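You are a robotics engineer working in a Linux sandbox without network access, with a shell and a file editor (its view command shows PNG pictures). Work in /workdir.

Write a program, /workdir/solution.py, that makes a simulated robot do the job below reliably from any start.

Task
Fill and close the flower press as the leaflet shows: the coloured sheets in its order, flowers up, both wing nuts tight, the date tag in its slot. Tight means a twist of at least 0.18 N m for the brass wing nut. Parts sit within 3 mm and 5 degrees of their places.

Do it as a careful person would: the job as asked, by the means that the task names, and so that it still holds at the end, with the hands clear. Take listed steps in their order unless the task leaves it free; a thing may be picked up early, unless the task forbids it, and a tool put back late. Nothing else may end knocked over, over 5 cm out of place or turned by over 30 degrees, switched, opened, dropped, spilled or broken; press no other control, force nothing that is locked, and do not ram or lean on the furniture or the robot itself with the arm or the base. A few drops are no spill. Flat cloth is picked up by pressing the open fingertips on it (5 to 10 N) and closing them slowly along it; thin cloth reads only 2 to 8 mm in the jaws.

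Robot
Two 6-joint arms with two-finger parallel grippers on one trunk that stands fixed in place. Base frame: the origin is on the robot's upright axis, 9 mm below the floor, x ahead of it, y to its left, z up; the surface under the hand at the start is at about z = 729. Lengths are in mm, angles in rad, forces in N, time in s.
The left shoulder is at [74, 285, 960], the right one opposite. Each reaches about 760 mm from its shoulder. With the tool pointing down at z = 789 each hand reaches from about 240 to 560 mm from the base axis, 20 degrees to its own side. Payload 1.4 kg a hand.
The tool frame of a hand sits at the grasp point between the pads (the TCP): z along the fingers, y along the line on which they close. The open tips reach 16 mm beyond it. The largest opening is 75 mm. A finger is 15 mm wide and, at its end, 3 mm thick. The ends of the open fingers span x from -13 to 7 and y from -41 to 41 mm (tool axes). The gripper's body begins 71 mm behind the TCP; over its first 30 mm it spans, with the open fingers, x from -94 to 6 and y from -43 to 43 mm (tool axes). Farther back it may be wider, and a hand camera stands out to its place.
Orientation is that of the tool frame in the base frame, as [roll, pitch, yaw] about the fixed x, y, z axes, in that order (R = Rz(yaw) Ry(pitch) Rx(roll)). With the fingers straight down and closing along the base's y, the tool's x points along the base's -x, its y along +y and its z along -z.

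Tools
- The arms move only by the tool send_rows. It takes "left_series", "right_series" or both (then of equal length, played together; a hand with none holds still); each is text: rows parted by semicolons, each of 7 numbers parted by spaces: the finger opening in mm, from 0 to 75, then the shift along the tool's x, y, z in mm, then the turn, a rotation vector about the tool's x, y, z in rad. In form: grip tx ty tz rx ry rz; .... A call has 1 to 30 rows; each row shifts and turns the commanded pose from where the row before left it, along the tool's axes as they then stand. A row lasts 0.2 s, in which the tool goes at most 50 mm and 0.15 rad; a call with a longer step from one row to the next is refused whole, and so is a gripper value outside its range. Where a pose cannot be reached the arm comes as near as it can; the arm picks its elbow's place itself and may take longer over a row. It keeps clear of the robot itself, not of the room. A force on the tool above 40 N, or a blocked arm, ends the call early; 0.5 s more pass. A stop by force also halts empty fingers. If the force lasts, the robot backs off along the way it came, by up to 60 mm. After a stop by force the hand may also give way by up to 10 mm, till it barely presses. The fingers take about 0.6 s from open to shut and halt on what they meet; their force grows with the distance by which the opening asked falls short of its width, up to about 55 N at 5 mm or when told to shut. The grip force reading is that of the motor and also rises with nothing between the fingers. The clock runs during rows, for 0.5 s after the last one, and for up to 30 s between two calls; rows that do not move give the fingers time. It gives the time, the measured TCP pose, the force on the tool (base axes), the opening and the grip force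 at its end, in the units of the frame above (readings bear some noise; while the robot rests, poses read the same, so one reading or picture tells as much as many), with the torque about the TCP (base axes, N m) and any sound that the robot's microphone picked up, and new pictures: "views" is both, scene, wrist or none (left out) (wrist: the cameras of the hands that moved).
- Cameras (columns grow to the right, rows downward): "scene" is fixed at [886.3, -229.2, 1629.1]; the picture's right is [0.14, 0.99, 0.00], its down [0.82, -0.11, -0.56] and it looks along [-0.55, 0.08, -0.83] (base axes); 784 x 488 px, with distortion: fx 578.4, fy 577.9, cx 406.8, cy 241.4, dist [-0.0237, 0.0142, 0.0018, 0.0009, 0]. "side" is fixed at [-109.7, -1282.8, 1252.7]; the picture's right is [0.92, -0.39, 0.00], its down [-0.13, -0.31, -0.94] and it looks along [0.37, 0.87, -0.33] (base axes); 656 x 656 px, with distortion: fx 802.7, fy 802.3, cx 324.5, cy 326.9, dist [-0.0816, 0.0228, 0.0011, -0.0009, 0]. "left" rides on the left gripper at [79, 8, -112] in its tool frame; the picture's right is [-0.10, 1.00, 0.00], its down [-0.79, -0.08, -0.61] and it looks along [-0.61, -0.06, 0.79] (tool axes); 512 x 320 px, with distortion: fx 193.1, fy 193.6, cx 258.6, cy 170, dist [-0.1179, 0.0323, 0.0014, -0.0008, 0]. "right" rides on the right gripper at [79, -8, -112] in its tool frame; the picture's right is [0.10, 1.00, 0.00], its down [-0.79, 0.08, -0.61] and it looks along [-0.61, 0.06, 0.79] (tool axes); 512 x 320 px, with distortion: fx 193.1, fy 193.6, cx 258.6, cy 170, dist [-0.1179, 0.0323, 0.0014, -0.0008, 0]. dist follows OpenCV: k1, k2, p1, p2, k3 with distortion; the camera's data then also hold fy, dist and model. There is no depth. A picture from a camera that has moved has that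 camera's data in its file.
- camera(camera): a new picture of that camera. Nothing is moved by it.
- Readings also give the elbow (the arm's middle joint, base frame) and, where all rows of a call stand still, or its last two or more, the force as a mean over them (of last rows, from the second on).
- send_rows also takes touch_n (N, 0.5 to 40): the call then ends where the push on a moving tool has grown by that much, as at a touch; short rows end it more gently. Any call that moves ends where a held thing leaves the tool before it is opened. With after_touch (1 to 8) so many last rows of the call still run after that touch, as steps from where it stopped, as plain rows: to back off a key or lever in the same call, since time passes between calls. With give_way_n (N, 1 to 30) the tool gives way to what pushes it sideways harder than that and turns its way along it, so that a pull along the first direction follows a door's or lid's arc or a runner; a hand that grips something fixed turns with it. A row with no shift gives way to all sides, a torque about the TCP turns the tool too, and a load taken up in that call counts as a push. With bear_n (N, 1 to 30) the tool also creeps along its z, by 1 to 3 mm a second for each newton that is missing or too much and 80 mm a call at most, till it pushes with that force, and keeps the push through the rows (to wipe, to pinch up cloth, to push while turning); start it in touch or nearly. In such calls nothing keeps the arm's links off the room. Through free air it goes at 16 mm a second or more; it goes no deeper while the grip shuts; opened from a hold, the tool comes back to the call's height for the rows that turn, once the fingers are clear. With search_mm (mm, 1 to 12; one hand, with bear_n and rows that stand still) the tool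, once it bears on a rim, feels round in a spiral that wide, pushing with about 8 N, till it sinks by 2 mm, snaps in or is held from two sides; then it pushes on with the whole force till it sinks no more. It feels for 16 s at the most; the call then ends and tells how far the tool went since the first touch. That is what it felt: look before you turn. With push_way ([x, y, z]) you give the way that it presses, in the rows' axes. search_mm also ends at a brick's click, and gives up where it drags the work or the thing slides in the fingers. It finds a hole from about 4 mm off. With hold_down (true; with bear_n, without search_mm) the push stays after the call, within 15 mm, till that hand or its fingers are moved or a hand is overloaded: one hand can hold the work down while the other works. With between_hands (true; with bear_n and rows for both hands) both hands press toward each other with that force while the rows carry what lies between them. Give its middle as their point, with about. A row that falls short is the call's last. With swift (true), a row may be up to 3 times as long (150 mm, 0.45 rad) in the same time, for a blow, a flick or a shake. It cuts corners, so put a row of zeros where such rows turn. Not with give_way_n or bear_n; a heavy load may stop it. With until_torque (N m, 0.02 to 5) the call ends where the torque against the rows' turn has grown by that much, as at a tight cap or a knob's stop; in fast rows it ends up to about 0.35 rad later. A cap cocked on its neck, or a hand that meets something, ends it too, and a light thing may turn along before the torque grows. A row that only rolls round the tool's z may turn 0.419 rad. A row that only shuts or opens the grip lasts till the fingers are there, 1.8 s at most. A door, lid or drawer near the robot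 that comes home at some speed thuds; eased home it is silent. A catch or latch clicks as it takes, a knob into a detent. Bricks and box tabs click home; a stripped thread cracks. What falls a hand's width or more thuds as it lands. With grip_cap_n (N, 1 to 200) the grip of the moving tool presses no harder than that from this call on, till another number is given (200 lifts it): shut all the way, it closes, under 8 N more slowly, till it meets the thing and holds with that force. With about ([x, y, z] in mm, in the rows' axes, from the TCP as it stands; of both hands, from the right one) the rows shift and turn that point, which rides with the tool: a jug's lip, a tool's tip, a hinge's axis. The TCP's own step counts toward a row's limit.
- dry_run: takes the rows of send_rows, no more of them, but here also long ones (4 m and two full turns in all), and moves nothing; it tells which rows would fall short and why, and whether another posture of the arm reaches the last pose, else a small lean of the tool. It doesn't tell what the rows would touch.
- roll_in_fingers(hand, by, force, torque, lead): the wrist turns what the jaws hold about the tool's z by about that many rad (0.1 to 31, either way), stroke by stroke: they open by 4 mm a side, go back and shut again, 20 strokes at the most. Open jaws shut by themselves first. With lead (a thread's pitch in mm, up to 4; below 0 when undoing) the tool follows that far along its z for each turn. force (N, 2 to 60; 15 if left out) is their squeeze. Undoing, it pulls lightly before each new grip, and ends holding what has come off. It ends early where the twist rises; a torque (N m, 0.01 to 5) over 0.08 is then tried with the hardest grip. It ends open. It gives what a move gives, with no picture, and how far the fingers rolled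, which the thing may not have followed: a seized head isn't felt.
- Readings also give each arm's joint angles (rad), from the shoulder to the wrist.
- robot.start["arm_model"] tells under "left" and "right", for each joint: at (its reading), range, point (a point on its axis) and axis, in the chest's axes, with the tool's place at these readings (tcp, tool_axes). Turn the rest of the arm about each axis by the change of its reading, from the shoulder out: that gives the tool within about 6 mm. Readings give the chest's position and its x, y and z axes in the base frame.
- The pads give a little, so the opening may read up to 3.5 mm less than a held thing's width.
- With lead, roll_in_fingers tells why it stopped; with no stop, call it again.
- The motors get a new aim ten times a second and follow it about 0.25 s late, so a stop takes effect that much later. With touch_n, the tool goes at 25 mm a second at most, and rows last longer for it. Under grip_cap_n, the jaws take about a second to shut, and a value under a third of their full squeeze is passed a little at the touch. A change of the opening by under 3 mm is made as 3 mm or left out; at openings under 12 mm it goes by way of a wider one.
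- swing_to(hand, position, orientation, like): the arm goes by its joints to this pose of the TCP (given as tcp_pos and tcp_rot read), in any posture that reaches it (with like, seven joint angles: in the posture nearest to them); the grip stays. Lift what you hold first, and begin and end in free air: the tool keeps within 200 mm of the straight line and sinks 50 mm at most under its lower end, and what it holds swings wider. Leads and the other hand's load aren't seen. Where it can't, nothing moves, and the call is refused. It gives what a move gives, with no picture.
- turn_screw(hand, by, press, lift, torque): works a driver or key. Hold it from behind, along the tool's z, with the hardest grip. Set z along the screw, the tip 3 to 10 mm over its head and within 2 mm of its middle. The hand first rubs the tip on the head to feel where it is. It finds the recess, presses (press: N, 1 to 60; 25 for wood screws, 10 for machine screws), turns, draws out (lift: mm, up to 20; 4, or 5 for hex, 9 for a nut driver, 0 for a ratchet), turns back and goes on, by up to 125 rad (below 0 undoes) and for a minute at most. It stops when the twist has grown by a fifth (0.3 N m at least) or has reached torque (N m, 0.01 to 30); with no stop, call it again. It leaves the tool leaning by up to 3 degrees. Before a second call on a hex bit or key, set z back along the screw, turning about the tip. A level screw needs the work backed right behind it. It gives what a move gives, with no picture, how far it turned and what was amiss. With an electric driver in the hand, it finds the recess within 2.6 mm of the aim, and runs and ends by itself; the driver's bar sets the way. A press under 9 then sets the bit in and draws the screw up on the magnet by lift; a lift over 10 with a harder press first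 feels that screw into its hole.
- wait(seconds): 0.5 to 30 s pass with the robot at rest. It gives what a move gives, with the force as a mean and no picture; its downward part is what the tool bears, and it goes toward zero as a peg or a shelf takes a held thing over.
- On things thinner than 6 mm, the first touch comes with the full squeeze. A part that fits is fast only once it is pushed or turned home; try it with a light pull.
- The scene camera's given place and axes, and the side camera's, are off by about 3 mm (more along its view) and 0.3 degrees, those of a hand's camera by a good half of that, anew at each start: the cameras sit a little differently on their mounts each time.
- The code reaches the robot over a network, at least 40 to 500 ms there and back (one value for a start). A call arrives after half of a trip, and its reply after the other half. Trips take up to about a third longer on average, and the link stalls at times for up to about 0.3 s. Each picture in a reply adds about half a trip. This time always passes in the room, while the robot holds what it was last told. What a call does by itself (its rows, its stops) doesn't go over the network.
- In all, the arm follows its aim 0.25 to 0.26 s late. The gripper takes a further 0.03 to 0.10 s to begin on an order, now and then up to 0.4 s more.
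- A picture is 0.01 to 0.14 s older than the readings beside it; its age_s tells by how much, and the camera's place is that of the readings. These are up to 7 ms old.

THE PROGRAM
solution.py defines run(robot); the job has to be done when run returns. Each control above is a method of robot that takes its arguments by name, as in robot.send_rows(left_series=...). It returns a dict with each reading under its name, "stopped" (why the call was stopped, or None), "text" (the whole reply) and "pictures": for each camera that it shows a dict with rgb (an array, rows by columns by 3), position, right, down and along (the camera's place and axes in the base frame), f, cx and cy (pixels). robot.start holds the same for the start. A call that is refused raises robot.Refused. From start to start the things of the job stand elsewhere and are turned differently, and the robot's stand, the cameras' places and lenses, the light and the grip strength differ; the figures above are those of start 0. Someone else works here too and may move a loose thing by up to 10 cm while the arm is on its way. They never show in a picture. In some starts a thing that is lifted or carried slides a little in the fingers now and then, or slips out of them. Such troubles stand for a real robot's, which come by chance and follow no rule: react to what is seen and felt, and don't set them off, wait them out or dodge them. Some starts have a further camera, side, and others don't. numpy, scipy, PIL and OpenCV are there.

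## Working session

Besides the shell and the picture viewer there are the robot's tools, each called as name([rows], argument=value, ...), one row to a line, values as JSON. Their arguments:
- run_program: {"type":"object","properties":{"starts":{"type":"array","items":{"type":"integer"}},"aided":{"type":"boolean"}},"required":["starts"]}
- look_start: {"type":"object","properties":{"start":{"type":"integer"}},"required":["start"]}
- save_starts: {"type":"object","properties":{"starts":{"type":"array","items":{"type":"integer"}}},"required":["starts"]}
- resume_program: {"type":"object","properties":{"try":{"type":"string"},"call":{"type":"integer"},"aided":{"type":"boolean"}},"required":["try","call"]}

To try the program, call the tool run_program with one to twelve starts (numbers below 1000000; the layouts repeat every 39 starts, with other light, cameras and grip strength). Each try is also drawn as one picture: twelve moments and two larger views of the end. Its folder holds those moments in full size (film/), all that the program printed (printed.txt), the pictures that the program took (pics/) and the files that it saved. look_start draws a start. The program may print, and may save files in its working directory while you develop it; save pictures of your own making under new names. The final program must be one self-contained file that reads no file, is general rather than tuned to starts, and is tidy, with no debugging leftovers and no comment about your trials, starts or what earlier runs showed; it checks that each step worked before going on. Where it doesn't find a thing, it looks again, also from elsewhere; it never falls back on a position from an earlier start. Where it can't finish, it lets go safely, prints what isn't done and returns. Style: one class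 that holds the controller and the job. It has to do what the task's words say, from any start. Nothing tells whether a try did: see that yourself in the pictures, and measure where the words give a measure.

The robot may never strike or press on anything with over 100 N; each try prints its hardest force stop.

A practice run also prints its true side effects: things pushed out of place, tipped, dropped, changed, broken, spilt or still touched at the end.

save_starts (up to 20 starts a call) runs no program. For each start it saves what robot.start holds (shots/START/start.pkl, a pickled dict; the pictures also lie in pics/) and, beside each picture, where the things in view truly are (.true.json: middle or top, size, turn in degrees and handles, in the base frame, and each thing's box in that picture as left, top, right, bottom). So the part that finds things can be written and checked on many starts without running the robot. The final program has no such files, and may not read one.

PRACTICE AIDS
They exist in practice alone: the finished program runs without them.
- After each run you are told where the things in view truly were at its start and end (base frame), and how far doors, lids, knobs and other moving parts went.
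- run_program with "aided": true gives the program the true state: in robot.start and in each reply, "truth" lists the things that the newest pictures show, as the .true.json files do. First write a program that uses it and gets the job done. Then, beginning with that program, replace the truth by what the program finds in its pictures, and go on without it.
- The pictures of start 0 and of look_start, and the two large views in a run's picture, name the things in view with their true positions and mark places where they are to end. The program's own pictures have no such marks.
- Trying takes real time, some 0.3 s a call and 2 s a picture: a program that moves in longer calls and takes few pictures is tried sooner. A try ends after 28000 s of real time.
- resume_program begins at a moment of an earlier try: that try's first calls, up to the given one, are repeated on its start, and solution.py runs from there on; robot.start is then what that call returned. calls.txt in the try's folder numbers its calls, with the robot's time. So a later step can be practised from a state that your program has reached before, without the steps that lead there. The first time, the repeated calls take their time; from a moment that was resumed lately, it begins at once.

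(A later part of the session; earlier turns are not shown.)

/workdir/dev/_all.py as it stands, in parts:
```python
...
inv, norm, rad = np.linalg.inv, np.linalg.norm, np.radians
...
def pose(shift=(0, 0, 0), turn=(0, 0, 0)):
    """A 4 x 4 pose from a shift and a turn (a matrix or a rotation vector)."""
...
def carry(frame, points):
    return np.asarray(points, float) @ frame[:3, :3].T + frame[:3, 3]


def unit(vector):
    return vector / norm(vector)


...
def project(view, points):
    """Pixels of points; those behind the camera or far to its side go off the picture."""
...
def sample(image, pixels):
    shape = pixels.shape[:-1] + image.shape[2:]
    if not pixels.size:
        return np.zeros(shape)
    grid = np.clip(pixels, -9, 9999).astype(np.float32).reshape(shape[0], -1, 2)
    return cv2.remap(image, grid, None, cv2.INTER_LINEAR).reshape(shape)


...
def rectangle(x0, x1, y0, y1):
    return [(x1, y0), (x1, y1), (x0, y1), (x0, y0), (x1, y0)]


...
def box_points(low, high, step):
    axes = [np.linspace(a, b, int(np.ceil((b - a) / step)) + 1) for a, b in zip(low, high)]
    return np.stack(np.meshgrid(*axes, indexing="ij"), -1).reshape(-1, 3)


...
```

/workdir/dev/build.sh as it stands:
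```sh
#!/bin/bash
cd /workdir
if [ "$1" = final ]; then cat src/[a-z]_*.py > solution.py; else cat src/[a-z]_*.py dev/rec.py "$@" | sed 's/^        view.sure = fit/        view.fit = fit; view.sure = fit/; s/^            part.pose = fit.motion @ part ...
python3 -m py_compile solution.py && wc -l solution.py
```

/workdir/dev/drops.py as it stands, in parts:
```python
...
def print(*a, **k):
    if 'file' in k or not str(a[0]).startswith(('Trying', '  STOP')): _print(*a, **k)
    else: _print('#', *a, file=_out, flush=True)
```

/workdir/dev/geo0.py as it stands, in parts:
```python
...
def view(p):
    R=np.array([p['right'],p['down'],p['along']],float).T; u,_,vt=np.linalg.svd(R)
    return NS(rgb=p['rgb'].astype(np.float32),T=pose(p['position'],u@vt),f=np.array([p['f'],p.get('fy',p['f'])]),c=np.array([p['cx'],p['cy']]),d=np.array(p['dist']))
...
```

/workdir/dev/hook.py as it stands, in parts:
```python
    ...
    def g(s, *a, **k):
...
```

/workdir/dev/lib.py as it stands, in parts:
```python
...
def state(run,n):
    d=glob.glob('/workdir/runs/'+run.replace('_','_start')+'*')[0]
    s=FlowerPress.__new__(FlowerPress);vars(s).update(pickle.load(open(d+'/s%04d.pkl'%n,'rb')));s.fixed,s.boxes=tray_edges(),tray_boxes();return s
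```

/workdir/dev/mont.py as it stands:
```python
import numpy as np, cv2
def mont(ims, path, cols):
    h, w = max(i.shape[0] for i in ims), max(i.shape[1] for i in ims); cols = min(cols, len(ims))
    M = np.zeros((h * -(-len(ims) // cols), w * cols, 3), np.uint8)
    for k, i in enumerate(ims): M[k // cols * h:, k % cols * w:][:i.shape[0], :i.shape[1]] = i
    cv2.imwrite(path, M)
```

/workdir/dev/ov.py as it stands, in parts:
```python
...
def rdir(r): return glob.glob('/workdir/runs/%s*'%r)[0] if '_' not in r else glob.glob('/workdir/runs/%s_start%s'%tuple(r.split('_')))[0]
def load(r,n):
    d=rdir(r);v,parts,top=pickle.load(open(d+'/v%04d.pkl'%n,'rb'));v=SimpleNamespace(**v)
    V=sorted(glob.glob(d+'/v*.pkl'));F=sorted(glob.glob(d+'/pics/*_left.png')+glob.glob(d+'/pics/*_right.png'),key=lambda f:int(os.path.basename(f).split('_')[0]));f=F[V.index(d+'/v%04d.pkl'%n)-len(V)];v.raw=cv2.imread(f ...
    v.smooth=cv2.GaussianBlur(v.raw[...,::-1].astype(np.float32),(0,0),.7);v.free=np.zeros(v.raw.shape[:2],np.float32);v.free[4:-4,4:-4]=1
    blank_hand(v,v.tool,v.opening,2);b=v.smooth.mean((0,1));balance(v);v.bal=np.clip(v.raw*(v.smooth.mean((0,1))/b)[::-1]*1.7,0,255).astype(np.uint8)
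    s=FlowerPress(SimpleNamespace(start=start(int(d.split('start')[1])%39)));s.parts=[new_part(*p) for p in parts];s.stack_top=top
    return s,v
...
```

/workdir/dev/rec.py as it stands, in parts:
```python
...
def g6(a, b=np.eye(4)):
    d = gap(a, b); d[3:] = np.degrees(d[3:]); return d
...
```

```bash
cd /workdir && cat src/e_look.py
```

```text
    # ------------------------------------------------------------ looking

    def in_view(self, view, edges, but=None):
        """Those of the edges that nothing hides."""
        for frame, box in ((np.eye(4), TAG_HOLDER), (inv(self.tray) @ self.chest, BEAM + [[-6], [6]])):
            edges = edges[~hidden_by(view.pose[:3, 3], edges[:, :3], frame, *box)]
        for part in self.parts:
            if part is not but and part.state != "lost" and len(edges):
                margin = (3, 3, 2) if part.state == "held" else (5, 2, 0) if part.state == "placed" else (2, 2, 0)
                edges = edges[~hidden_by(view.pose[:3, 3], edges[:, :3], part.pose,
                                         part.low - margin + (0, 0, 0.3), part.high + margin)]
        return edges

    def edges_of(self, view, part):
        if len(part.edges):
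            return self.in_view(view, carry_edges(part.pose, part.edges), part)
        pieces = part.pieces
        if part.kind == "tag":
            spine = np.outer(np.arange(0, 20, 0.5), (0, 0, 1))
            sunk = spine[np.argmax(self.room(carry(part.pose, spine), part) > 0.3), 2]
            pieces = [np.maximum(pieces[0], (-np.inf, -np.inf, sunk))]
        return self.in_view(view, outline(view, part.pose, pieces, part.colour), part)

    def landmarks(self, view):
        still = [part for part in self.parts if part.state in ("loose", "placed") and len(part.edges)]
        return [(view, np.vstack([self.in_view(view, self.fixed)] + [self.edges_of(view, part) for part in still]))]

    def place_view(self, arm, view):
        view.tool = self.where(arm)
        view.pose = view.tool @ arm.mount
        if arm.held:
            arm.held.pose = view.tool @ arm.hold

    def look(self, arm):
        """Takes a picture with a hand's camera and corrects the hand's pose by it."""
        view = view_of(self.robot.camera(camera=arm.name)["pictures"][arm.name])
        arm.read, view.opening = view.pose @ inv(arm.told_mount), arm.opening
        self.place_view(arm, view)
        blank_hand(view, view.tool, arm.opening, 7 if arm.mount is arm.told_mount else 2)
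        arm.grey = balance(view, self.in_view(view, bare_tray()), arm.grey)
        terms = self.error_map(arm, arm.joints)
        doubt = terms @ arm.doubt @ terms.T
        sights, pivot = self.landmarks(view), view.tool[:3, 3]
        fit = fit_edges(sights, pivot, 9 * doubt)
        if fit.share < 0.8:
            wide = doubt + np.diag([3, 3, 3, 0.015, 0.015, 0.015]) ** 2
            start = best_start(sights, pivot, self.random.multivariate_normal(np.zeros(6), wide, 8000), 60)
            other = fit_edges(sights, pivot, 9 * wide, (10, 6, 4, 2.5, 2, 2), start)
            fit = other if other.share > fit.share + 0.15 else fit
        view.sure = fit.share > 0.65 and fit.found > 30
        if view.sure:
            noise = fit.covariance + np.diag([0.1, 0.1, 0.15, 0.001, 0.001, 0.0005]) ** 2
            gain = arm.doubt @ terms.T @ inv(doubt + noise)
            arm.error = arm.error + gain @ gap(inv(fit.motion) @ view.tool, view.tool)
            arm.doubt = arm.doubt - gain @ terms @ arm.doubt
            self.place_view(arm, view)
        return view

    def overviews(self):
        """Views of the fixed cameras, with the arms out of the way."""
        for arm in self.arms:
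            self.park(arm)
        for name in self.fixed_cameras:
            view = view_of(self.robot.camera(camera=name)["pictures"][name])
            view.pose = inv(self.tray) @ view.pose
            balance(view)
            fit = fit_edges(self.landmarks(view), np.zeros(3), (5, 5, 5, 0.005, 0.005, 0.005))
            view.pose = inv(fit.motion) @ view.pose
            yield view

    @staticmethod
    def calibrate(arm, views):
        """Finds how the camera sits on the hand from the fingers' outline. Returns whether it could."""
        sights = [(SimpleNamespace(**{**vars(view), "pose": arm.mount, "free": np.ones_like(view.free)}),
                   finger_edges(view.opening)) for view in views]
        fit = fit_edges(sights, np.zeros(3), (2, 2, 2, 1e-4, 1e-4, 1e-4), (8, 6, 4, 2.5, 2, 2))
        if fit.share < 0.3:
            return False
        arm.mount = inv(fit.motion) @ arm.mount
        arm.error[6:9] += fit.step[:3]
        return True

    def refit(self, part, views, spread, wide=False, least=0.6):
        """Moves a part onto its edges in the views, if enough of them are there. Returns their
        share, or else 0."""
        before, start = part.pose, np.zeros(6)
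        spread = np.diag(np.square(spread)) if np.ndim(spread) == 1 else spread
        for reaches in ((5, 3.5, 2.5, 2), (2, 2))[:2 if wide else 1]:
            sights, pivot = [(view, self.edges_of(view, part)) for view in views], middle_of(part)
            if wide and part.pose is before:
                start = best_start(sights, pivot, self.random.multivariate_normal(start, spread, 4000), 40)
            fit, start = fit_edges(sights, pivot, spread, reaches, start), np.zeros(6)
            part.pose = fit.motion @ part.pose
        if fit.share > (0.42 if part.kind == "nut" else least) and fit.found > 8:
            return fit.share
        part.pose = before
        return 0

    def follow(self, part, view, steady, loose):
        """Refits a part within the steady spread, or within the loose one where that fits far better."""
        expected = part.pose
        near = self.refit(part, [view], steady, least=0.35 if part.state == "held" else 0.6), part.pose
        part.pose = expected
        far = self.refit(part, [view], loose, wide=True) - {"tag": 0.3, "nut": 0.2}.get(part.kind, 0.12), part.pose
        share, part.pose = max(near, far, key=lambda fit: fit[0])
        return share > 0

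    def watch(self, arm, view):
        """Checks that the hand still has its part, and follows the part if it has slid in the fingers."""
        part, axes = arm.held, np.kron(np.eye(2), view.tool[:3, :3])
        if arm.opening < 0.5 * arm.width:
            raise RuntimeError(f"the {part.name} slipped out of the fingers")
        axes[:3, 3:] = np.cross(view.tool[:3, :3].T, middle_of(part) - carry(view.tool, (0, 0, 10))).T
        if part.colour == "brass":  # So small a part doesn't show a slide along the line of sight.
            axes[:3, 0] = unit(np.cross(axes[:3, 1], middle_of(part) - view.pose[:3, 3]))
            axes[:3, 2] = np.cross(axes[:3, 0], axes[:3, 1])
        spread = lambda *sizes: axes @ np.diag(np.square(sizes)) @ axes.T
        loose = {"nut": (2.5, 0.6, 0.5, 0.15, 0.2, 0.05), "washer": (2.5, 0.4, 0.1, 0.02, 0.15, 0.02)}.get(
            part.kind, (4, 0.4, 4, 0.02, 0.15, 0.02))
        if part.kind == "tag":
            self.refit(part, [view], spread(2.5, 0.05, 0.01, 0.001, 0.01, 0.002), wide=True)
        else:
            seen = self.follow(part, view, spread(0.12, 0.2, 0.15, 0.003, 0.01, 0.01), spread(*loose))
            if not seen and part.kind in PLATES:
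                raise RuntimeError(f"the {part.name} doesn't lie in the fingers as it should")
        arm.hold = inv(view.tool) @ part.pose

    # ------------------------------------------------------------ finding the parts

    def marks(self, view, part):
        """How much each pixel speaks for the part, from -1 to 1; 0 where known things could mislead."""
        rest = SimpleNamespace(**{**vars(view), "free": view.free.copy()})
        for other in sorted(self.parts, key=lambda other: other.pose[2, 3]):
            if other is part or other.state == "lost":
                continue
            if other.colour == part.colour:
                blank(rest, corners_of(other), 1)
            elif len(other.edges):
                if part.kind not in PLATES:
                    blank(rest, corners_of(other), 4)
                if part.kind in PLATES or other.colour == "wood":
                    face = box_points(other.high * (-1, -1, 1) + (4, 4, 0), other.high - (4, 4, 0), 20)
                    cv2.fillConvexPoly(rest.free, hull_of(view, carry(other.pose, face)), 1)
        for box in self.boxes[self.boxes[:, 1, 2] > RAIL_TOP]:
            blank(rest, box_points(*box, 99), 1)
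        pixels = np.indices(view.free.shape)[::-1].reshape(2, -1).T
        over_table = on_level(view, pixels, TABLE)[:, 0].reshape(view.free.shape) > TABLE_NEAR + 2
        alike = brassiness(view.smooth) if part.colour == "brass" else likeness(view.smooth, part.colour)
        if part.kind == "tag":
            alike = np.maximum(alike, binary_fill_holes(alike > 0.5))
        return (2 * alike - 1) * rest.free * view.free * over_table

    def traces(self, view, part):
        """Places on the table that show the part's colour over about its size, the likeliest first."""
        count, labels, stats, centres = cv2.connectedComponentsWithStats((self.marks(view, part) > 0).astype(np.uint8))
        pure = likeness(view.smooth, part.colour, 0.85 if part.colour == "brass" else 0.55) > 0.7
        cores, found = np.bincount(labels[pure], minlength=count), []
        for area, centre, core in zip(stats[1:, cv2.CC_STAT_AREA], centres[1:], cores[1:]):
            if area < 6 or core < 0.1 * area:
                continue
            ray = np.linspace(*(on_level(view, centre, z)[0] for z in (STUD_TOP, TABLE)), 50)
            pixel_width = norm(ray[-10] - view.pose[:3, 3]) / view.focal[0]
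            size = area * pixel_width ** 2 / np.sort(SIZES[part.kind])[1:].prod()
            place = ray[np.argmax(self.room(ray, part) < 5)]
            on_leaflet = place[2] > 5 and carry(inv(LEAFLET), place)[0] > -6
            if 0.08 < size < 4 and min(box_distance(place, *area) for area in WORK_AREAS) < 0 and not on_leaflet:
                found.append((abs(np.log(size / 0.7)) - 3 * core / area, place))
        return [place for _, place in sorted(found, key=lambda trace: trace[0])]

    def viewpoints(self, place, distances, count):
        """An arm and some poses of it, well apart, from which its camera sees a place."""
        for arm in sorted(self.arms, key=lambda arm: norm(self.shoulder(arm) - place)):
            way = lambda tool: unit((tool @ arm.mount)[:3, 3] - place)
            apart = lambda a, b: min(norm(way(a) - way(b)), 0.7)
            options, chosen = [], []
            for yaw, pitch, y, z in product(range(-120, 121, 30), (0, 25, -25, 45), (0, 60, -60, 140, -140), distances):
                tool = hand_down(place, rad(yaw), rad(pitch)) @ pose((-40 if y else -10, -y, -z))
                grazing = 25 * max(0.7 - way(tool)[2], 0)
                options.append((z / 40 + abs(pitch) / 25 + abs(y) / 45 + grazing + self.random.uniform(0, 0.8), tool))
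            for _ in range(count):
                options.sort(key=lambda option: option[0] - sum(8 * apart(option[1], tool) for tool in chosen))
                chosen += islice((tool for _, tool in options if tool[2, 3] > place[2] + 40
                                  and self.can_work(arm, tool, 75) and self.clear(raised(tool, -8), 75)
                                  and len(self.in_view(SimpleNamespace(pose=tool @ arm.mount), place[None]))), 1)
            if chosen:
                return arm, chosen
        return None, []

    def silhouette_poses(self, part, views, place):
        """Poses near a place at which the part covers its colour in the views, and a measure of that."""
        size, centred = norm(part.high - part.low), pose(-(part.low + part.high) / 2)
        windows = [window(view, self.marks(view, part), place, size) for view in views]
        score = lambda frame: np.mean([covered(*seen, frame, part.pieces) for seen in windows])
        turns = [turn for turn in Rotation.random(1200, random_state=0).as_matrix()
                 if part.kind not in PLATES or turn[2, 2] > 0.6]
        frames, lying = [], pose(turn=(0, np.pi / 2 * (part.kind == "tag"), 0))
        for _ in range(2):
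            level = max((flat(*place, yaw) @ lying @ centred for yaw in rad(np.arange(0, 360, 10))), key=score)
            for frame in [level] + sorted((pose(place, turn) @ centred for turn in turns), key=score)[-5:]:
                best, spread = score(frame), np.r_[[size / 10] * 3, [0.25 * (frame is not level)] * 2, 0.25]
                for scale in np.geomspace(1, 0.1, 200):
                    other = nudge(frame @ inv(centred), self.random.normal(0, spread * scale)) @ centred
                    best, frame = max((best, frame), (score(other), other), key=lambda guess: guess[0])
                frames.append(frame)
            place = (max(frames, key=score) @ inv(centred))[:3, 3]
        return frames, score

    def likely_poses(self, part):
        """Poses, with their spreads, at which it is enough to find a part's edges."""
        if part.kind == "tag":
            yaw = np.pi * (part.pose[0, 0] < 0)
            return [(flat(PEG_X, 0, 0, yaw), IN_SLOT), (flat(0, 0, self.stack_top - SLOT_DEPTH, yaw), IN_SLOT)]
        if part.kind in PLATES and abs(part.pose[2, 3] - RAIL_TOP) < 4:
            return [(flat(*part.pose[:2, 3], RAIL_TOP, yaw_of(part.pose)), np.multiply(SLIDING, 1.5))]
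        return []

    def recognise(self, part, views, place):
        """Finds the part's pose where it is likely, or else near a place: first by its silhouette
        and then by its edges."""
        before, found = part.pose, []
        for frame, spread in self.likely_poses(part):
            part.pose = frame
            if norm(middle_of(part) - place) < 45 and self.refit(part, views, spread, wide=True, least=0.8):
                part.state = "loose"
                return True
        frames, score = self.silhouette_poses(part, views, place)
        flip = about((part.low + part.high) / 2, (0, 0, 0, np.pi, 0, 0))
        for part.pose in frames + [frame @ flip for frame in frames if part.kind == "tag"]:
            if part.kind not in PLATES:
                self.ground(part, views)
            level = slope_of(part) < 0.01
            spread = np.r_[3, 3, 3 if part.kind in PLATES else 0.7, [0.01 if level else 0.2] * 2, 0.2]
            if [self.refit(part, views, spread) for _ in range(2)][-1] and self.ground(part, views):
                share = self.refit(part, views, spread * (1, 1, 0.1, 1, 1, 1) * 0.6)
                found.append((np.sqrt(share) * score(part.pose) * (1.1 if level else 1), part.pose))
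        merit, frame = max(found, key=lambda guess: guess[0], default=(0, before))
        if merit < 15:
            part.pose = before
            return False
        if part.kind in PLATES + ("washer",) and frame[2, 2] < 0:
            frame = frame @ flip
        part.pose = min((frame, frame @ flat(0, 0, 0, np.pi)), key=lambda twin: norm(gap(twin, before)[3:]))
        part.state = "loose"
        self.bed(part, views)
        return True

    def ground(self, part, views):
        """Slides a part along the line of sight till it touches something. Returns whether it does."""
        away = unit(middle_of(part) - np.mean([view.pose[:3, 3] for view in views], 0))
        for slide in np.arange(-4, 7, 0.5):
            frame = nudge(part.pose, away * slide)
            room = self.room(carry(frame, part.skin), part).min()
            if room < 0.2:
                part.pose = frame if slide > -4 else part.pose
                return room > -3.5
        return False

    def bed(self, part, views):
        """Sets a part that lies about level exactly onto what bears it."""
        body = box_points(part.pieces[0].min(0), part.pieces[0].max(0), 5)
        level = about(middle_of(part), np.r_[0, 0, 0, np.cross(facing(part), (0, 0, 1))]) @ part.pose
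        foot = middle_of(part) + (carry(level, body) - middle_of(part)) * (0.7, 0.7, 1)
        drop = next((z for z in np.arange(3, -3, -0.1) if self.room(foot + (0, 0, z), part).min() <= 0), 3)
        if drop < 3 and slope_of(part) < (0.03 if part.kind in PLATES else 0.12):
            part.pose = raised(level, drop)
            self.refit(part, views, SLIDING)

    def close_views(self, place, distances, count):
        arm, tools = self.viewpoints(place, distances, count)
        for tool in tools:
            with suppress(RuntimeError):
                yield self.travel(arm, tool, 75)

    def examine(self, part, place):
        """Looks for a part at a place from two sides, and from a third unless it is seen to lie
        level. Returns the nearest place that shows its colour."""
        sides = self.close_views(place, (90, 130) if part.kind in PLATES else (45, 80, 120), 3)
        views = list(islice(sides, 2))
        for more in chain([[]], ([view] for view in sides)):
            views += more
            traces = [trace for view in views for trace in self.traces(view, part)]
            trace = min(traces, key=lambda trace: norm(trace - place), default=place)
            if not traces or norm(trace - place) > 50 or (self.recognise(part, views, trace) and slope_of(part) < 0.01):
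                break
        return trace

    def find(self, part, views=()):
        """Looks for a part where these views hint at it, or else at its last place; then everywhere."""
        part.state, tried = "lost", []
        places = (np.array([x, y, 10.0]) for x, y in product((-140, 110), (-130, -270, 130, 270)))
        everywhere = (view for place in places for view in self.close_views(place, (110, 150), 2))
        hints = (place for view in chain(views, self.overviews(), everywhere) for place in self.traces(view, part)[:3])
        fall = np.linspace(middle_of(part), np.r_[middle_of(part)[:2], TABLE], 60)
        for place in chain([] if views else [fall[np.argmax(self.room(fall) < 5)]], hints):
            for _ in range(3):
                if sum(weight for other, weight in tried if norm(place - other) < 15) >= 1:
                    break
                trace = self.examine(part, place)
                if part.state != "lost":
                    return
                tried.append((place, 0.4 if 0 < norm(trace - place) < 15 else 1))
                place = trace
        raise LookupError(f"the {part.name} is nowhere to be seen")
```

```bash
cd /workdir && cat runs/050_start5067/printed.txt | head -60; ls runs/050_start5067 | head -50; cat dev/res.sh; cat dev/lib.py; cat dev/hook.py; cat dev/drops.py
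```

```text
Stopped: no hand can take the green sheet as it lies. Not done: green sheet, spacer, top, washer, washer, nut, nut, tag.
calls 558 real 1085 s, of it robot 1031 s
calls.txt
dbg.txt
film
film.png
log.pkl
pics
printed.txt
s0041.pkl
s0068.pkl
s0093.pkl
s0124.pkl
s0149.pkl
s0163.pkl
s0199.pkl
s0212.pkl
s0245.pkl
s0268.pkl
s0287.pkl
s0307.pkl
s0389.pkl
s0429.pkl
s0456.pkl
s0465.pkl
s0483.pkl
s0492.pkl
solution.py
v0005.pkl
v0008.pkl
v0011.pkl
v0017.pkl
v0020.pkl
v0023.pkl
v0029.pkl
v0033.pkl
v0037.pkl
v0041.pkl
v0045.pkl
v0047.pkl
v0050.pkl
v0052.pkl
v0056.pkl
v0058.pkl
v0060.pkl
v0062.pkl
v0064.pkl
v0068.pkl
v0072.pkl
v0074.pkl
v0076.pkl
v0079.pkl
#!/bin/bash
# res.sh RUN N [extra.py]: build a solution that goes on from state N of RUN
cd /workdir; python3 - "$1" "$2" > /tmp/res.py <<'PY'
import sys,glob,base64,zlib
d=glob.glob('/workdir/runs/'+sys.argv[1].replace('_','_start')+'*')[0]
print("def experiment(robot):\n    s = _resume(robot, %r, %s)\n    globals().get('trial', FlowerPress.run)(s)"%(base64.b64encode(zlib.compress(open(d+'/s%04d.pkl'%int(sys.argv[2]),'rb').read())).decode(),sys.argv[2]))
PY
dev/build.sh dev/hook.py /tmp/res.py $3
import glob,pickle,json,sys,os
_src=''.join(open(f).read() for f in sorted(glob.glob('/workdir/src/[a-y]_*.py'))).replace('part.pose = fit.motion @ part.pose','part.pose = fit.motion @ part.pose; part.fit = fit');open('/workdir/dev/_all.py','w').write(_src)
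exec(compile(_src,'/workdir/dev/_all.py','exec'))
np.set_printoptions(precision=2,suppress=True,linewidth=200)
def tcp(r,h): return pose(r[h+'_tcp_pos'],Rotation.from_euler('xyz',r[h+'_tcp_rot']).as_matrix())
def start(s): return pickle.load(open(f'/workdir/shots/{s}/start.pkl','rb'))
def chains(st): return {h:arm_linkage(st['arm_model'][h],pose(st['chest position'],np.transpose(st['chest axes']))) for h in HANDS}
TRAYS=pickle.load(open('/workdir/dev/trays.pkl','rb'))
def g6(a,b=np.eye(4)):
    d=gap(a,b); d[3:]=np.degrees(d[3:]); return d
def state(run,n):
    d=glob.glob('/workdir/runs/'+run.replace('_','_start')+'*')[0]
    s=FlowerPress.__new__(FlowerPress);vars(s).update(pickle.load(open(d+'/s%04d.pkl'%n,'rb')));s.fixed,s.boxes=tray_edges(),tray_boxes();return s
import os, functools
_out = open('dbg.txt', 'w')
def _P(s, *a): print('%d t%.0f' % (s.robot.n + getattr(s, 'n0', 0), s.reply.get('t', 0)), *a, file=_out, flush=True)
def _f(v): return '[' + ' '.join('%.1f' % x for x in v) + ']'
def _tool(T):
    y, l, p = Rotation.from_matrix(T[:3, :3]).as_euler('ZXY', degrees=True); return _f(np.r_[T[:3, 3], y, wrap(180 - p, 360), -l])
def _wrap(name, after=None, before=None):
    f = getattr(FlowerPress, name)
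    def g(s, *a, **k):
        if before: before(s, *a, **k)
        try: r = f(s, *a, **k)
        except RuntimeError as e: _P(s, '!!', name, e); raise
        except Exception as e:
            if type(e) is not LookupError and name in ('advance', 'stroke'): print('BUG', s.robot.n, traceback.format_exc()[-300:])
            raise
        if after: after(s, r, *a, **k)
        return r
    setattr(FlowerPress, name, g)
def _state(s): return {k: v for k, v in vars(s).items() if k not in ('robot', 'reply', 'fixed', 'boxes')}
def _look(s, v, arm):
    _P(s, ' look', arm.name[0], _tool(v.tool), 'n%d %.2f' % (v.fit.found, v.fit.share), 'inn', _f(-v.fit.step[:3]), 'o%.1f' % arm.opening, 'F', _f(arm.force), 'tz%.2f' % arm.torque[2])
    pickle.dump((dict({k: x for k, x in vars(v).items() if k not in ('smooth', 'free')}, arm=arm.name, mount=arm.mount, hold=arm.hold), [(p.kind, p.colour, p.pose, p.state) for p in s.parts], s.stack_top), open('v%04d.pkl' % s.robot.n, 'wb'))
def _save(s, *a, **k):
    _P(s, '=====', a[0] if isinstance(a[0], str) else 'tighten'); pickle.dump(_state(s), open('s%04d.pkl' % (s.robot.n + getattr(s, 'n0', 0)), 'wb'))
_wrap('look', _look)
_wrap('refit', lambda s, r, p, v, sp, wide=False, least=0: _P(s, '   refit' + 'W' * wide, p.name, _f(g6(p.pose)), 'n%d %.2f' % (p.fit.found, p.fit.share), 'step', _f(np.r_[p.fit.step[:3], np.degrees(p.fit.step[3:])])) if np.ndim(sp) > 1 or sp[5] not in (.15, .2, .12) or wide else 0)
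_wrap('advance', before=lambda s, p, *a: _save(s, p.name)); _wrap('tighten', before=_save)
_wrap('approach', before=lambda s, p: _P(s, 'approach', p.arm.name, p.part.name, _tool(p.part.pose @ p.grasp), p.opening, getattr(p, 'step', '')))
_wrap('insert', before=lambda s, p, seat: _P(s, 'insert', _tool(p.over @ p.grasp)))
_wrap('shift', before=lambda s, a, st, *x, **k: _P(s, '  shift', _f(st)))
_wrap('set_grip', lambda s, r, a, o, *x: _P(s, '  grip', o, a.opening, s.reply[a.name + '_grasp_force'], 'tz%.2f' % a.torque[2]), lambda s, a, o, *x: _P(s, '  pre-open', _tool(s.where(a)), 'F', _f(a.force), 'T', a.torque) if o else 0)
_wrap('is_seated', lambda s, r, _, p, *a: _P(s, 'seated', r, _f(g6(p.pose))))
_wrap('sink', lambda s, r, a, o, d: _P(s, '  sunk', r, _f(ends_off(a.held, o).ravel()), 'F', _f(a.force)), lambda s, a, o, d: _P(s, '  sink', a.held.name, d, _f(ends_off(a.held, o).ravel())))
_wrap('find_wings', lambda s, r, p, v: _P(s, '  wings', _f(g6(p.pose))))
_wrap('stroke')
_wrap('find', before=lambda s, p, *a: _P(s, 'find', p.name))
_wrap('traces', lambda s, r, *a: _P(s, '  traces', *map(_f, r[:4])))
_wrap('recognise', lambda s, r, p, *a: _P(s, 'recognise', r, p.name, _f(g6(p.pose)), 'tilt %.0f' % np.degrees(tilt_of(p.pose))))

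def _resume(robot, blob, n0):
    import base64, zlib
    s = FlowerPress.__new__(FlowerPress); vars(s).update(pickle.loads(zlib.decompress(base64.b64decode(blob))))
    s.robot, s.reply, s.fixed, s.boxes, s.n0 = robot, robot.start, tray_edges(), tray_boxes(), 0
    for p in s.parts: vars(p).update({**vars(p), **vars(new_part(p.kind, p.colour, p.pose, p.state))})
    if not hasattr(s, 'todo'): s.todo = list(LEAFLET_ORDER[sum(p.state == 'placed' for p in s.parts) - 1:])
    FlowerPress.survey = lambda s: None
    return s

_START = int(os.getcwd().split('start')[-1].split('/')[0]) if 'start' in os.getcwd() else 0
if 1000 <= _START < 5000:
    _rng, _go, _step = np.random.default_rng(_START), FlowerPress.go, FlowerPress.do_step
    def _dropping(s, arm, aims, grip=None, **options):
        if s.robot.n > getattr(s, 'limit', 1e9): s.limit = 1e9; raise LookupError('budget')
        if arm.held and len(aims) > 15 and not getattr(arm.held, 'dropped', 0):
            arm.held.dropped = 1; p = arm.held
            _go(s, arm, aims[:_rng.integers(4, len(aims) - 7)])
            _P(s, 'DROP', p.name, _f(g6(s.where(arm) @ arm.hold)))
            s.part_with(arm); s.send(arm, [arm.aim] * 2, min(arm.opening + 14, 75)); s.send(arm, [arm.aim] * 2, 0)
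            raise RuntimeError('drop')
        return _go(s, arm, aims, grip, **options)
    def _each(s, name, y):
        s.limit = s.robot.n + 150
        try: _step(s, name, y)
        except LookupError as e:
            s.limit = 1e9; print('FAILED', name, s.robot.n, e); _P(s, 'FAILED', name, e); s.let_go()
            for p in s.parts:
                if p.name == name and getattr(p, 'dropped', 0) and p.state != 'placed': p.name, p.state = 'junk', 'loose'
    _recover = FlowerPress.recover
    FlowerPress.go, FlowerPress.do_step, FlowerPress.tighten = _dropping, _each, lambda s, n: None
    FlowerPress.recover = lambda s, p, t: _recover(s, p, t) if str(t) != 'drop' else setattr(p, 'mishaps', p.mishaps + 1)
_print = print
def print(*a, **k):
    if 'file' in k or not str(a[0]).startswith(('Trying', '  STOP')): _print(*a, **k)
    else: _print('#', *a, file=_out, flush=True)
```

```bash
cd /workdir && dev/d.sh 050_5067 268 310 2>&1 | cut -c1-200 | head -70; cat dev/d.sh; cat dev/sheet.py; ls runs/050_start5067/pics | sed -n 150,215p | tr '\n' ' '
```

```text
268 look r [0.3 1 63.1 -90.1 0.1 0.3] n237 0.80 o65.6 F [0.4 1 -3.1]
268 seated True [0.7 0 31.4 0 0 0]
268 ===== green sheet
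268 approach right green sheet [-33 -244.2 21 -90 0 0] 66 
272 look r [-33.3 -242.7 48.7 -90.2 -0.1 0.5] n304 1.00 o65.6 F [-0.4 0.7 1.6]
274 look r [-33.6 -245 31.9 -89.9 -0.2 -0.1] n283 1.00 o65.6 F [-1.5 -0.1 1.3]
274 shift [0 0 -10.9]
276 grip 0 51.8 6.2
277 look r [-35.7 -244.4 18.8 -89.9 -0.2 -0.1] n162 1.00 o51.8 F [-1.5 0.7 0.1]
277 shift [0 0 20]
279 look r [-34.6 -244.7 35.5 -89.9 -0.2 -0.1] n177 1.00 o51.8 F [-0.6 -0.4 -3.5]
279 insert [0 0.8 85.3 -90 0 0]
283 look r [-0.7 0.5 97.2 -89.9 0 0] n187 1.00 o51.7 F [-5.4 -1.5 0.8]
285 look r [1.5 0.6 90.9 -90.1 0 -0.2] n187 0.98 o51.7 F [-2.1 -0.6 0.6]
286 pre-open [0.7 0.3 94.7 -90.1 0.2 0] F [-0.9 0.5 0.7] T [0.   0.   0.03]
287 grip 58 57.6 0
287 !! insert the right arm didn't finish a move (stopped in row 6 (right hand): the held thing left the tool; the commanded pose 
287 !! advance the right arm didn't finish a move (stopped in row 6 (right hand): the held thing left the tool; the commanded pose
287 ===== green sheet
287 find green sheet
292 look r [-5 6.9 131.2 119.8 -0.1 0.2] n339 0.91 o74.6 F [1.1 0.8 1.1]
295 look r [6.7 -8.9 130.3 -60.1 -0.1 0.4] n313 0.88 o74.6 F [-5.3 -0.2 0.3]
295 recognise False green sheet [0.6 -0.5 82.6 -0.5 -0.3 -0.1] tilt 1
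298 look r [-25.4 -15.2 126.7 29.9 24.7 -0.2] n307 0.85 o74.6 F [-0.3 -0.1 1.7]
298 recognise False green sheet [0.6 -0.5 82.6 -0.5 -0.3 -0.1] tilt 1
301 look r [10 -9.2 130 30.1 0.1 -0.1] n370 0.89 o74.6 F [-7.7 -2.2 -1.5]
304 look r [17.7 -40.1 127 120 24.5 0.3] n259 0.83 o74.6 F [-0.7 0 1.5]
304 recognise False green sheet [0.6 -0.5 82.6 -0.5 -0.3 -0.1] tilt 1
307 look r [-14 10.1 126.6 -60.2 24.2 -0.6] n234 0.77 o74.6 F [-0.7 -0.7 1.9]
307 recognise True green sheet [5.8 3.7 62.4 1.8 86.4 -2.5] tilt 86
307 !! advance no hand can take the green sheet as it lies
307 ===== green sheet
307 find green sheet
310 look r [13.6 -5 130 -60.1 0.2 0.4] n333 0.91 o74.6 F [0.9 0.6 1.8]
#!/bin/bash
# d.sh RUN_START from to [extra grep -v pattern]: compact log
d=/workdir/runs/${1/_/_start}
awk -v a=$2 -v b=$3 '$1>=a && $1<=b' $d/dbg.txt | grep -v "${4:-refit\|traces}" | sed -E 's/ t[0-9]+ +/ /; s/ inn \[[^]]*\]//; s/ tz-?[0-9.]+//; s/ step \[.*//; s/-0\.0/0/g; s/\.0\b//g' | cut -c1-130
import sys,glob,os
from PIL import Image,ImageDraw
run=sys.argv[1];a,b,n=map(int,sys.argv[2:5]); cols=int(sys.argv[5]) if len(sys.argv)>5 else 4
fs=sorted([(int(os.path.basename(f).split('_')[0]),f) for f in glob.glob(f'/workdir/runs/{run}/pics/*.png') if 'left' in f or 'right' in f])
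fs=[x for x in fs if a<=x[0]<=b]
if len(fs)>n: fs=[fs[round(i*(len(fs)-1)/(n-1))] for i in range(n)]
W,H=400,250
M=Image.new('RGB',(W*cols,H*((len(fs)+cols-1)//cols)))
for i,(k,f) in enumerate(fs):
    im=Image.open(f).convert('RGB').resize((W,H)); im=im.point(lambda v:min(255,int(255*(v/255)**0.7))); ImageDraw.Draw(im).text((3,3),os.path.basename(f),fill=(255,255,0)); M.paste(im,(W*(i%cols),H*(i//cols)))
M.save('/workdir/v/m.png')
263_right.png 265_right.json 265_right.png 267_right.json 267_right.png 270_right.json 270_right.png 272_right.json 272_right.png 276_right.json 276_right.png 279_right.json 279_right.png 281_right.json 281_right.png 285_right.json 285_right.png 289_right.json 289_right.png 291_right.json 291_right.png 294_right.json 294_right.png 297_right.json 297_right.png 301_right.json 301_right.png 303_right.json 303_right.png 305_right.json 305_right.png 309_right.json 309_right.png 314_right.json 314_right.png 316_right.json 316_right.png 319_right.json 319_right.png 321_right.json 321_right.png 325_right.json 325_right.png 327_right.json 327_right.png 335_right.json 335_right.png 338_right.json 338_right.png 341_right.json 341_right.png 344_right.json 344_right.png 348_right.json 348_right.png 351_right.json 351_right.png 354_right.json 354_right.png 357_right.json 357_right.png 361_right.json 361_right.png 364_right.json 364_right.png 367_right.json 
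```

```bash
cd /workdir && python3 dev/sheet.py 050_start5067 283 310 8 && grep -n "" runs/050_start5067/calls.txt | sed -n 283,290p | cut -c1-260
```

```text
283:283 513.0 s camera
284:284 515.7 s send_rows
285:285 515.8 s camera
286:286 518.2 s send_rows
287:287 519.3 s send_rows
288:288 520.2 s send_rows
289:289 521.1 s swing_to
290:290 527.3 s send_rows
```

View /workdir/v/m.png

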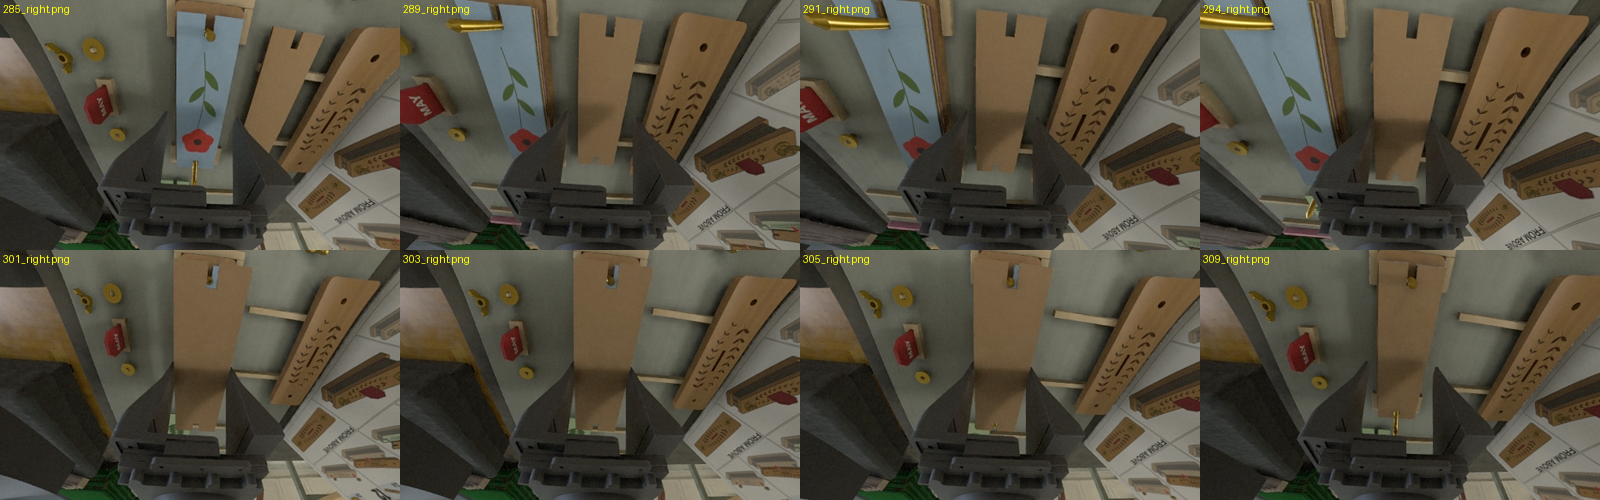

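```bash
cd /workdir && python3 dev/sheet.py 050_start5067 325 352 8
```

```text
(no output)
```

View /workdir/v/m.png

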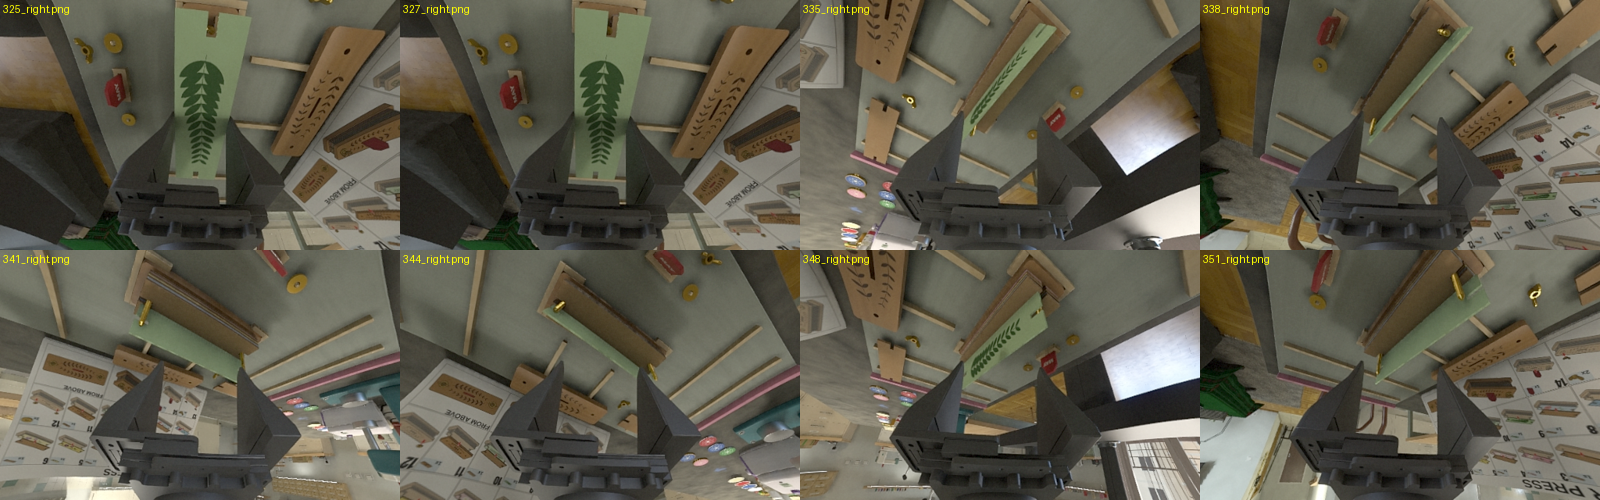

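```bash
cd /workdir && cat dev/ov.py; sed -n 1,75p src/b_vision.py; cat dev/ed.py; cat dev/plans.sh; ls runs | grep start10
```

```text
from lib import *
from mont import mont
def rdir(r): return glob.glob('/workdir/runs/%s*'%r)[0] if '_' not in r else glob.glob('/workdir/runs/%s_start%s'%tuple(r.split('_')))[0]
def load(r,n):
    d=rdir(r);v,parts,top=pickle.load(open(d+'/v%04d.pkl'%n,'rb'));v=SimpleNamespace(**v)
    V=sorted(glob.glob(d+'/v*.pkl'));F=sorted(glob.glob(d+'/pics/*_left.png')+glob.glob(d+'/pics/*_right.png'),key=lambda f:int(os.path.basename(f).split('_')[0]));f=F[V.index(d+'/v%04d.pkl'%n)-len(V)];v.raw=cv2.imread(f)
    v.smooth=cv2.GaussianBlur(v.raw[...,::-1].astype(np.float32),(0,0),.7);v.free=np.zeros(v.raw.shape[:2],np.float32);v.free[4:-4,4:-4]=1
    blank_hand(v,v.tool,v.opening,2);b=v.smooth.mean((0,1));balance(v);v.bal=np.clip(v.raw*(v.smooth.mean((0,1))/b)[::-1]*1.7,0,255).astype(np.uint8)
    s=FlowerPress(SimpleNamespace(start=start(int(d.split('start')[1])%39)));s.parts=[new_part(*p) for p in parts];s.stack_top=top
    return s,v
def draw(s,v,k=2,box=None,only=None):
    im=cv2.resize(v.bal,None,fx=k,fy=k,interpolation=cv2.INTER_CUBIC)
    E=[(s.in_view(v,s.fixed),(0,255,0))]+[(s.edges_of(v,p),(255,255,0) if p.state in('loose','placed') else (255,0,255)) for p in s.parts if (only is None or any(p is q for q in only)) and not(p.state=='lost' and not p.pose[:3,3].any())]
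    for e,c in E:
        if len(e):
            px=project(v,e[:,:3])
            for p in px[sample(v.free,px)>.99]: cv2.circle(im,tuple(((p+.5)*k).astype(int).tolist()),1,c,-1)
    if box: x,y,r=box;im=np.pad(im,((r*k,r*k),(r*k,r*k),(0,0)))[int(y)*k:(int(y)+2*r)*k,int(x)*k:(int(x)+2*r)*k]
    return im.copy()
if __name__=='__main__':
    a=sys.argv[1:];z=a[1].startswith('z');ims=[]
    for n in map(int,a[1+z:]):
        s,v=load(a[0],n);r=int(a[1][1:]) if z else 0
        im=draw(s,v,max(1,150//r),(*project(v,carry(v.tool,(0,0,12))),r)) if z else draw(s,v,2 if len(a)<3 else 1)
        cv2.putText(im,str(n),(4,14),0,.5,(0,255,255),1);ims.append(im)
    mont(ims,'/workdir/v/m.png',4 if z else 2)


# ---------------------------------------------------------------- pictures and edges

# Pictures are balanced so that the tray is of this grey; colours are given relative to it.
GREY = 60.0
COLOURS = {"wood": (1.53, 1.11, 0.8), "pale": (1.58, 1.29, 1.03), "yellow": (1.67, 1.48, 0.9),
           "green": (1.28, 1.51, 1.2), "pink": (1.76, 1.22, 1.51), "blue": (1.23, 1.42, 1.85),
           "red": (0.87, 0.32, 0.31), "brass": (1.02, 0.77, 0.31), "light": (1.5, 1.5, 1.5), "dark": (0.3, 0.3, 0.3)}


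def view_of(picture):
    rgb = np.asarray(picture["rgb"], np.float32)
    free = np.zeros(rgb.shape[:2], np.float32)
    free[4:-4, 4:-4] = 1
    axes = np.transpose([picture["right"], picture["down"], picture["along"]])
    return SimpleNamespace(
        smooth=cv2.GaussianBlur(rgb, (0, 0), 0.7), free=free,
        pose=pose(picture["position"], Rotation.from_matrix(axes).as_matrix()),
        focal=np.array([picture["f"], picture.get("fy", picture["f"])]),
        centre=np.array([picture["cx"], picture["cy"]]),
        lens=np.array(picture.get("dist", np.zeros(5)), float))


def project(view, points):
    """Pixels of points; those behind the camera or far to its side go off the picture."""
    local = (np.asarray(points, float) - view.pose[:3, 3]) @ view.pose[:3, :3]
    depth = np.maximum(local[..., 2], np.hypot(local[..., 0], local[..., 1]) / 2.6 + 1e-6)
    x, y = local[..., 0] / depth, local[..., 1] / depth
    k1, k2, p1, p2, k3 = view.lens
    r = x * x + y * y
    gain = 1 + r * (k1 + r * (k2 + r * k3))
    return np.stack([x * gain + 2 * p1 * x * y + p2 * (r + 2 * x * x),
                     y * gain + p1 * (r + 2 * y * y) + 2 * p2 * x * y], -1) * view.focal + view.centre


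def on_level(view, pixels, z):
    """Where the rays through these pixels meet the level z."""
    matrix = np.array([[view.focal[0], 0, view.centre[0]], [0, view.focal[1], view.centre[1]], [0, 0, 1]])
    plain = cv2.undistortPointsIter(np.reshape(pixels, (-1, 1, 2)).astype(float), matrix, view.lens,
                                    None, None, (cv2.TERM_CRITERIA_COUNT, 20, 0))[:, 0]
    rays = np.c_[plain, np.ones(len(plain))] @ view.pose[:3, :3].T
    return view.pose[:3, 3] + rays * (z - view.pose[2, 3]) / np.minimum(rays[:, 2:], -1e-3)


def sample(image, pixels):
    shape = pixels.shape[:-1] + image.shape[2:]
    if not pixels.size:
        return np.zeros(shape)
    grid = np.clip(pixels, -9, 9999).astype(np.float32).reshape(shape[0], -1, 2)
    return cv2.remap(image, grid, None, cv2.INTER_LINEAR).reshape(shape)


def hue_distance(colours, wanted):
    return norm((colours + 2) / (colours.sum(-1, keepdims=True) + 6) - wanted / wanted.sum(-1, keepdims=True), axis=-1)


def edge_line(points, colour, side=0.0, face=(0, 0, 1), step=4.0, trim=1.5):
    """Samples along the rim of a face, which lies to the left of the line. A row holds the place,
    the tangent, the outward way, the colour and the height of the wall under the rim."""
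    points, rows = np.asarray(points, float), []
    for a, b in zip(points[:-1], points[1:]):
        length = norm(b - a)
        along = (b - a) / length
        count = max(1, int((length - 2 * trim) / step + 0.437))
        for s in trim + (np.arange(count) + 0.5) / count * (length - 2 * trim):
            rows.append(np.r_[a + along * s, along, np.cross(along, face), COLOURS[colour], side])
    return np.array(rows)


def level_line(points, z, colour, side=0.0, **spacing):
    return edge_line([(x, y, z) for x, y in points], colour, side, **spacing)


def rectangle(x0, x1, y0, y1):
def sub(p,*pairs):
    p='/workdir/'+p;t=open(p).read()
    for a,b in pairs:
        assert t.count(a)>=1,a
        t=t.replace(a,b)
    open(p,'w').write(t)
def cut(p,a,b,new):
    p='/workdir/'+p;t=open(p).read();i=t.index(a);j=t.index(b,i) if b else len(t);open(p,'w').write(t[:i]+new+t[j:])
#!/bin/bash
cd /workdir/dev; (python3 t_plan.py $(seq 0 2 38) > /tmp/p0.txt & python3 t_plan.py $(seq 1 2 38) > /tmp/p1.txt; wait); sort -n /tmp/p0.txt /tmp/p1.txt | sed -E 's/ [0-9]+s / /' | grep '[a-zA-Z]'
030_start102
032_start1014
032_start1021
032_start1025
032_start1032
```

```bash
cd /workdir/dev && cat > t_flower.py <<'E'
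from ov import *
def flower_in(view, frame):
    pixels = project(view, carry(frame, box_points((-21, -57, 1), (21, 57, 1), 3))).reshape(15, -1, 2)
    colours = sample(view.smooth, pixels)[:, (sample(view.free, pixels) > 0.99).all(0)]
    if colours.shape[1] < 8: return None
    off = np.minimum(*(norm(colours[3:-3] - margin, axis=2) / norm(margin, axis=1) for margin in colours[[0, -1]]))
    return (off.max(0) > 0.15).mean(), colours.shape[1], unit(carry(inv(frame), view.pose[:3, 3]))[2]
if __name__ == '__main__':
    s0 = state('050_5067', 307); g = [p for p in s0.parts if p.name == 'green sheet'][0]
    for n in (292, 295, 298, 301, 304, 307, 310, 313):
        try: s, v = load('050_5067', n)
        except Exception as e: continue
        print(n, flower_in(v, g.pose))
    import collections
    R = collections.defaultdict(list)
    for r in ('050_5065', '050_5066', '050_5068', '050_5069', '050_5100', '050_5102', '049_5049', '049_5050'):
        V = sorted(glob.glob(rdir(r) + '/v*.pkl'))[:110:2]
        for f in V:
            s, v = load(r, int(f[-8:-4]))
            held = [p for p in s.parts if p.state == 'held']
            for p in s.parts:
                if p.kind in ('sheet', 'spacer') and (p.state == 'held' or (p.state == 'loose' and not held)) and norm(p.pose[:3, 3] - v.pose[:3, 3]) < 300:
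                    o = flower_in(v, p.pose)
                    if o: R[p.name].append(o[0])
    for k, x in R.items(): print(k, len(x), np.percentile(x, (0, 2, 10, 50, 90, 98, 100)))
E
python3 t_flower.py
```

```text
292 (np.float64(0.9743589743589743), 39, np.float64(0.25482528251411224))
295 (np.float64(0.9743589743589743), 39, np.float64(-0.18784719937173053))
298 (np.float64(1.0), 39, np.float64(-0.5811391366174451))
301 (np.float64(1.0), 32, np.float64(-0.24238759952630573))
304 (np.float64(0.9743589743589743), 39, np.float64(0.4408976999595492))
307 (np.float64(1.0), 39, np.float64(-0.4328735436376506))
310 (np.float64(0.9743589743589743), 39, np.float64(-0.15595464759791974))
313 (np.float64(0.5897435897435898), 39, np.float64(0.11529878877668975))
yellow sheet 64 [0.81 0.81 0.86 0.92 0.95 0.97 0.97]
green sheet 77 [0.97 0.99 1.   1.   1.   1.   1.  ]
spacer 297 [0.   0.   0.   0.   0.26 0.34 0.46]
pink sheet 38 [0.72 0.72 0.74 0.81 0.87 0.89 0.94]
blue sheet 54 [0.63 0.74 0.79 0.85 0.9  0.9  0.91]
```

```bash
cd /workdir/dev && cat > /tmp/t.py <<'E'
from t_flower import *
s0 = state('050_5067', 307); g = [p for p in s0.parts if p.name == 'green sheet'][0]
print(g6(g.pose), g.state, s0.stack_top)
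ims=[]
for n in (292, 295, 298, 301, 304, 307):
    s, v = load('050_5067', n)
    px = project(v, carry(g.pose, box_points((-40, -100, 1), (40, 100, 1), .5))).reshape(161, -1, 2)
    im = sample(v.bal, px).copy(); cv2.rectangle(im,(20,28),(380,132),(0,0,255),1); ims.append(im)
mont(ims,'/workdir/v/m.png',3)
E
PYTHONPATH=. python3 /tmp/t.py
```

```text
Traceback (most recent call last):
  File "/tmp/t.py", line 1, in <module>
    from t_flower import *
  File "/workdir/dev/t_flower.py", line 1, in <module>
    from ov import *
  File "/workdir/dev/ov.py", line 1, in <module>
    from lib import *
  File "/workdir/dev/lib.py", line 3, in <module>
    exec(compile(_src,'/workdir/dev/_all.py','exec'))
    ~~~~^^^^^^^^^^^^^^^^^^^^^^^^^^^^^^^^^^^^^^^^^^^^^
  File "/workdir/dev/_all.py", line 12, in <module>
    import cv2
ModuleNotFoundError: No module named 'cv2'
```

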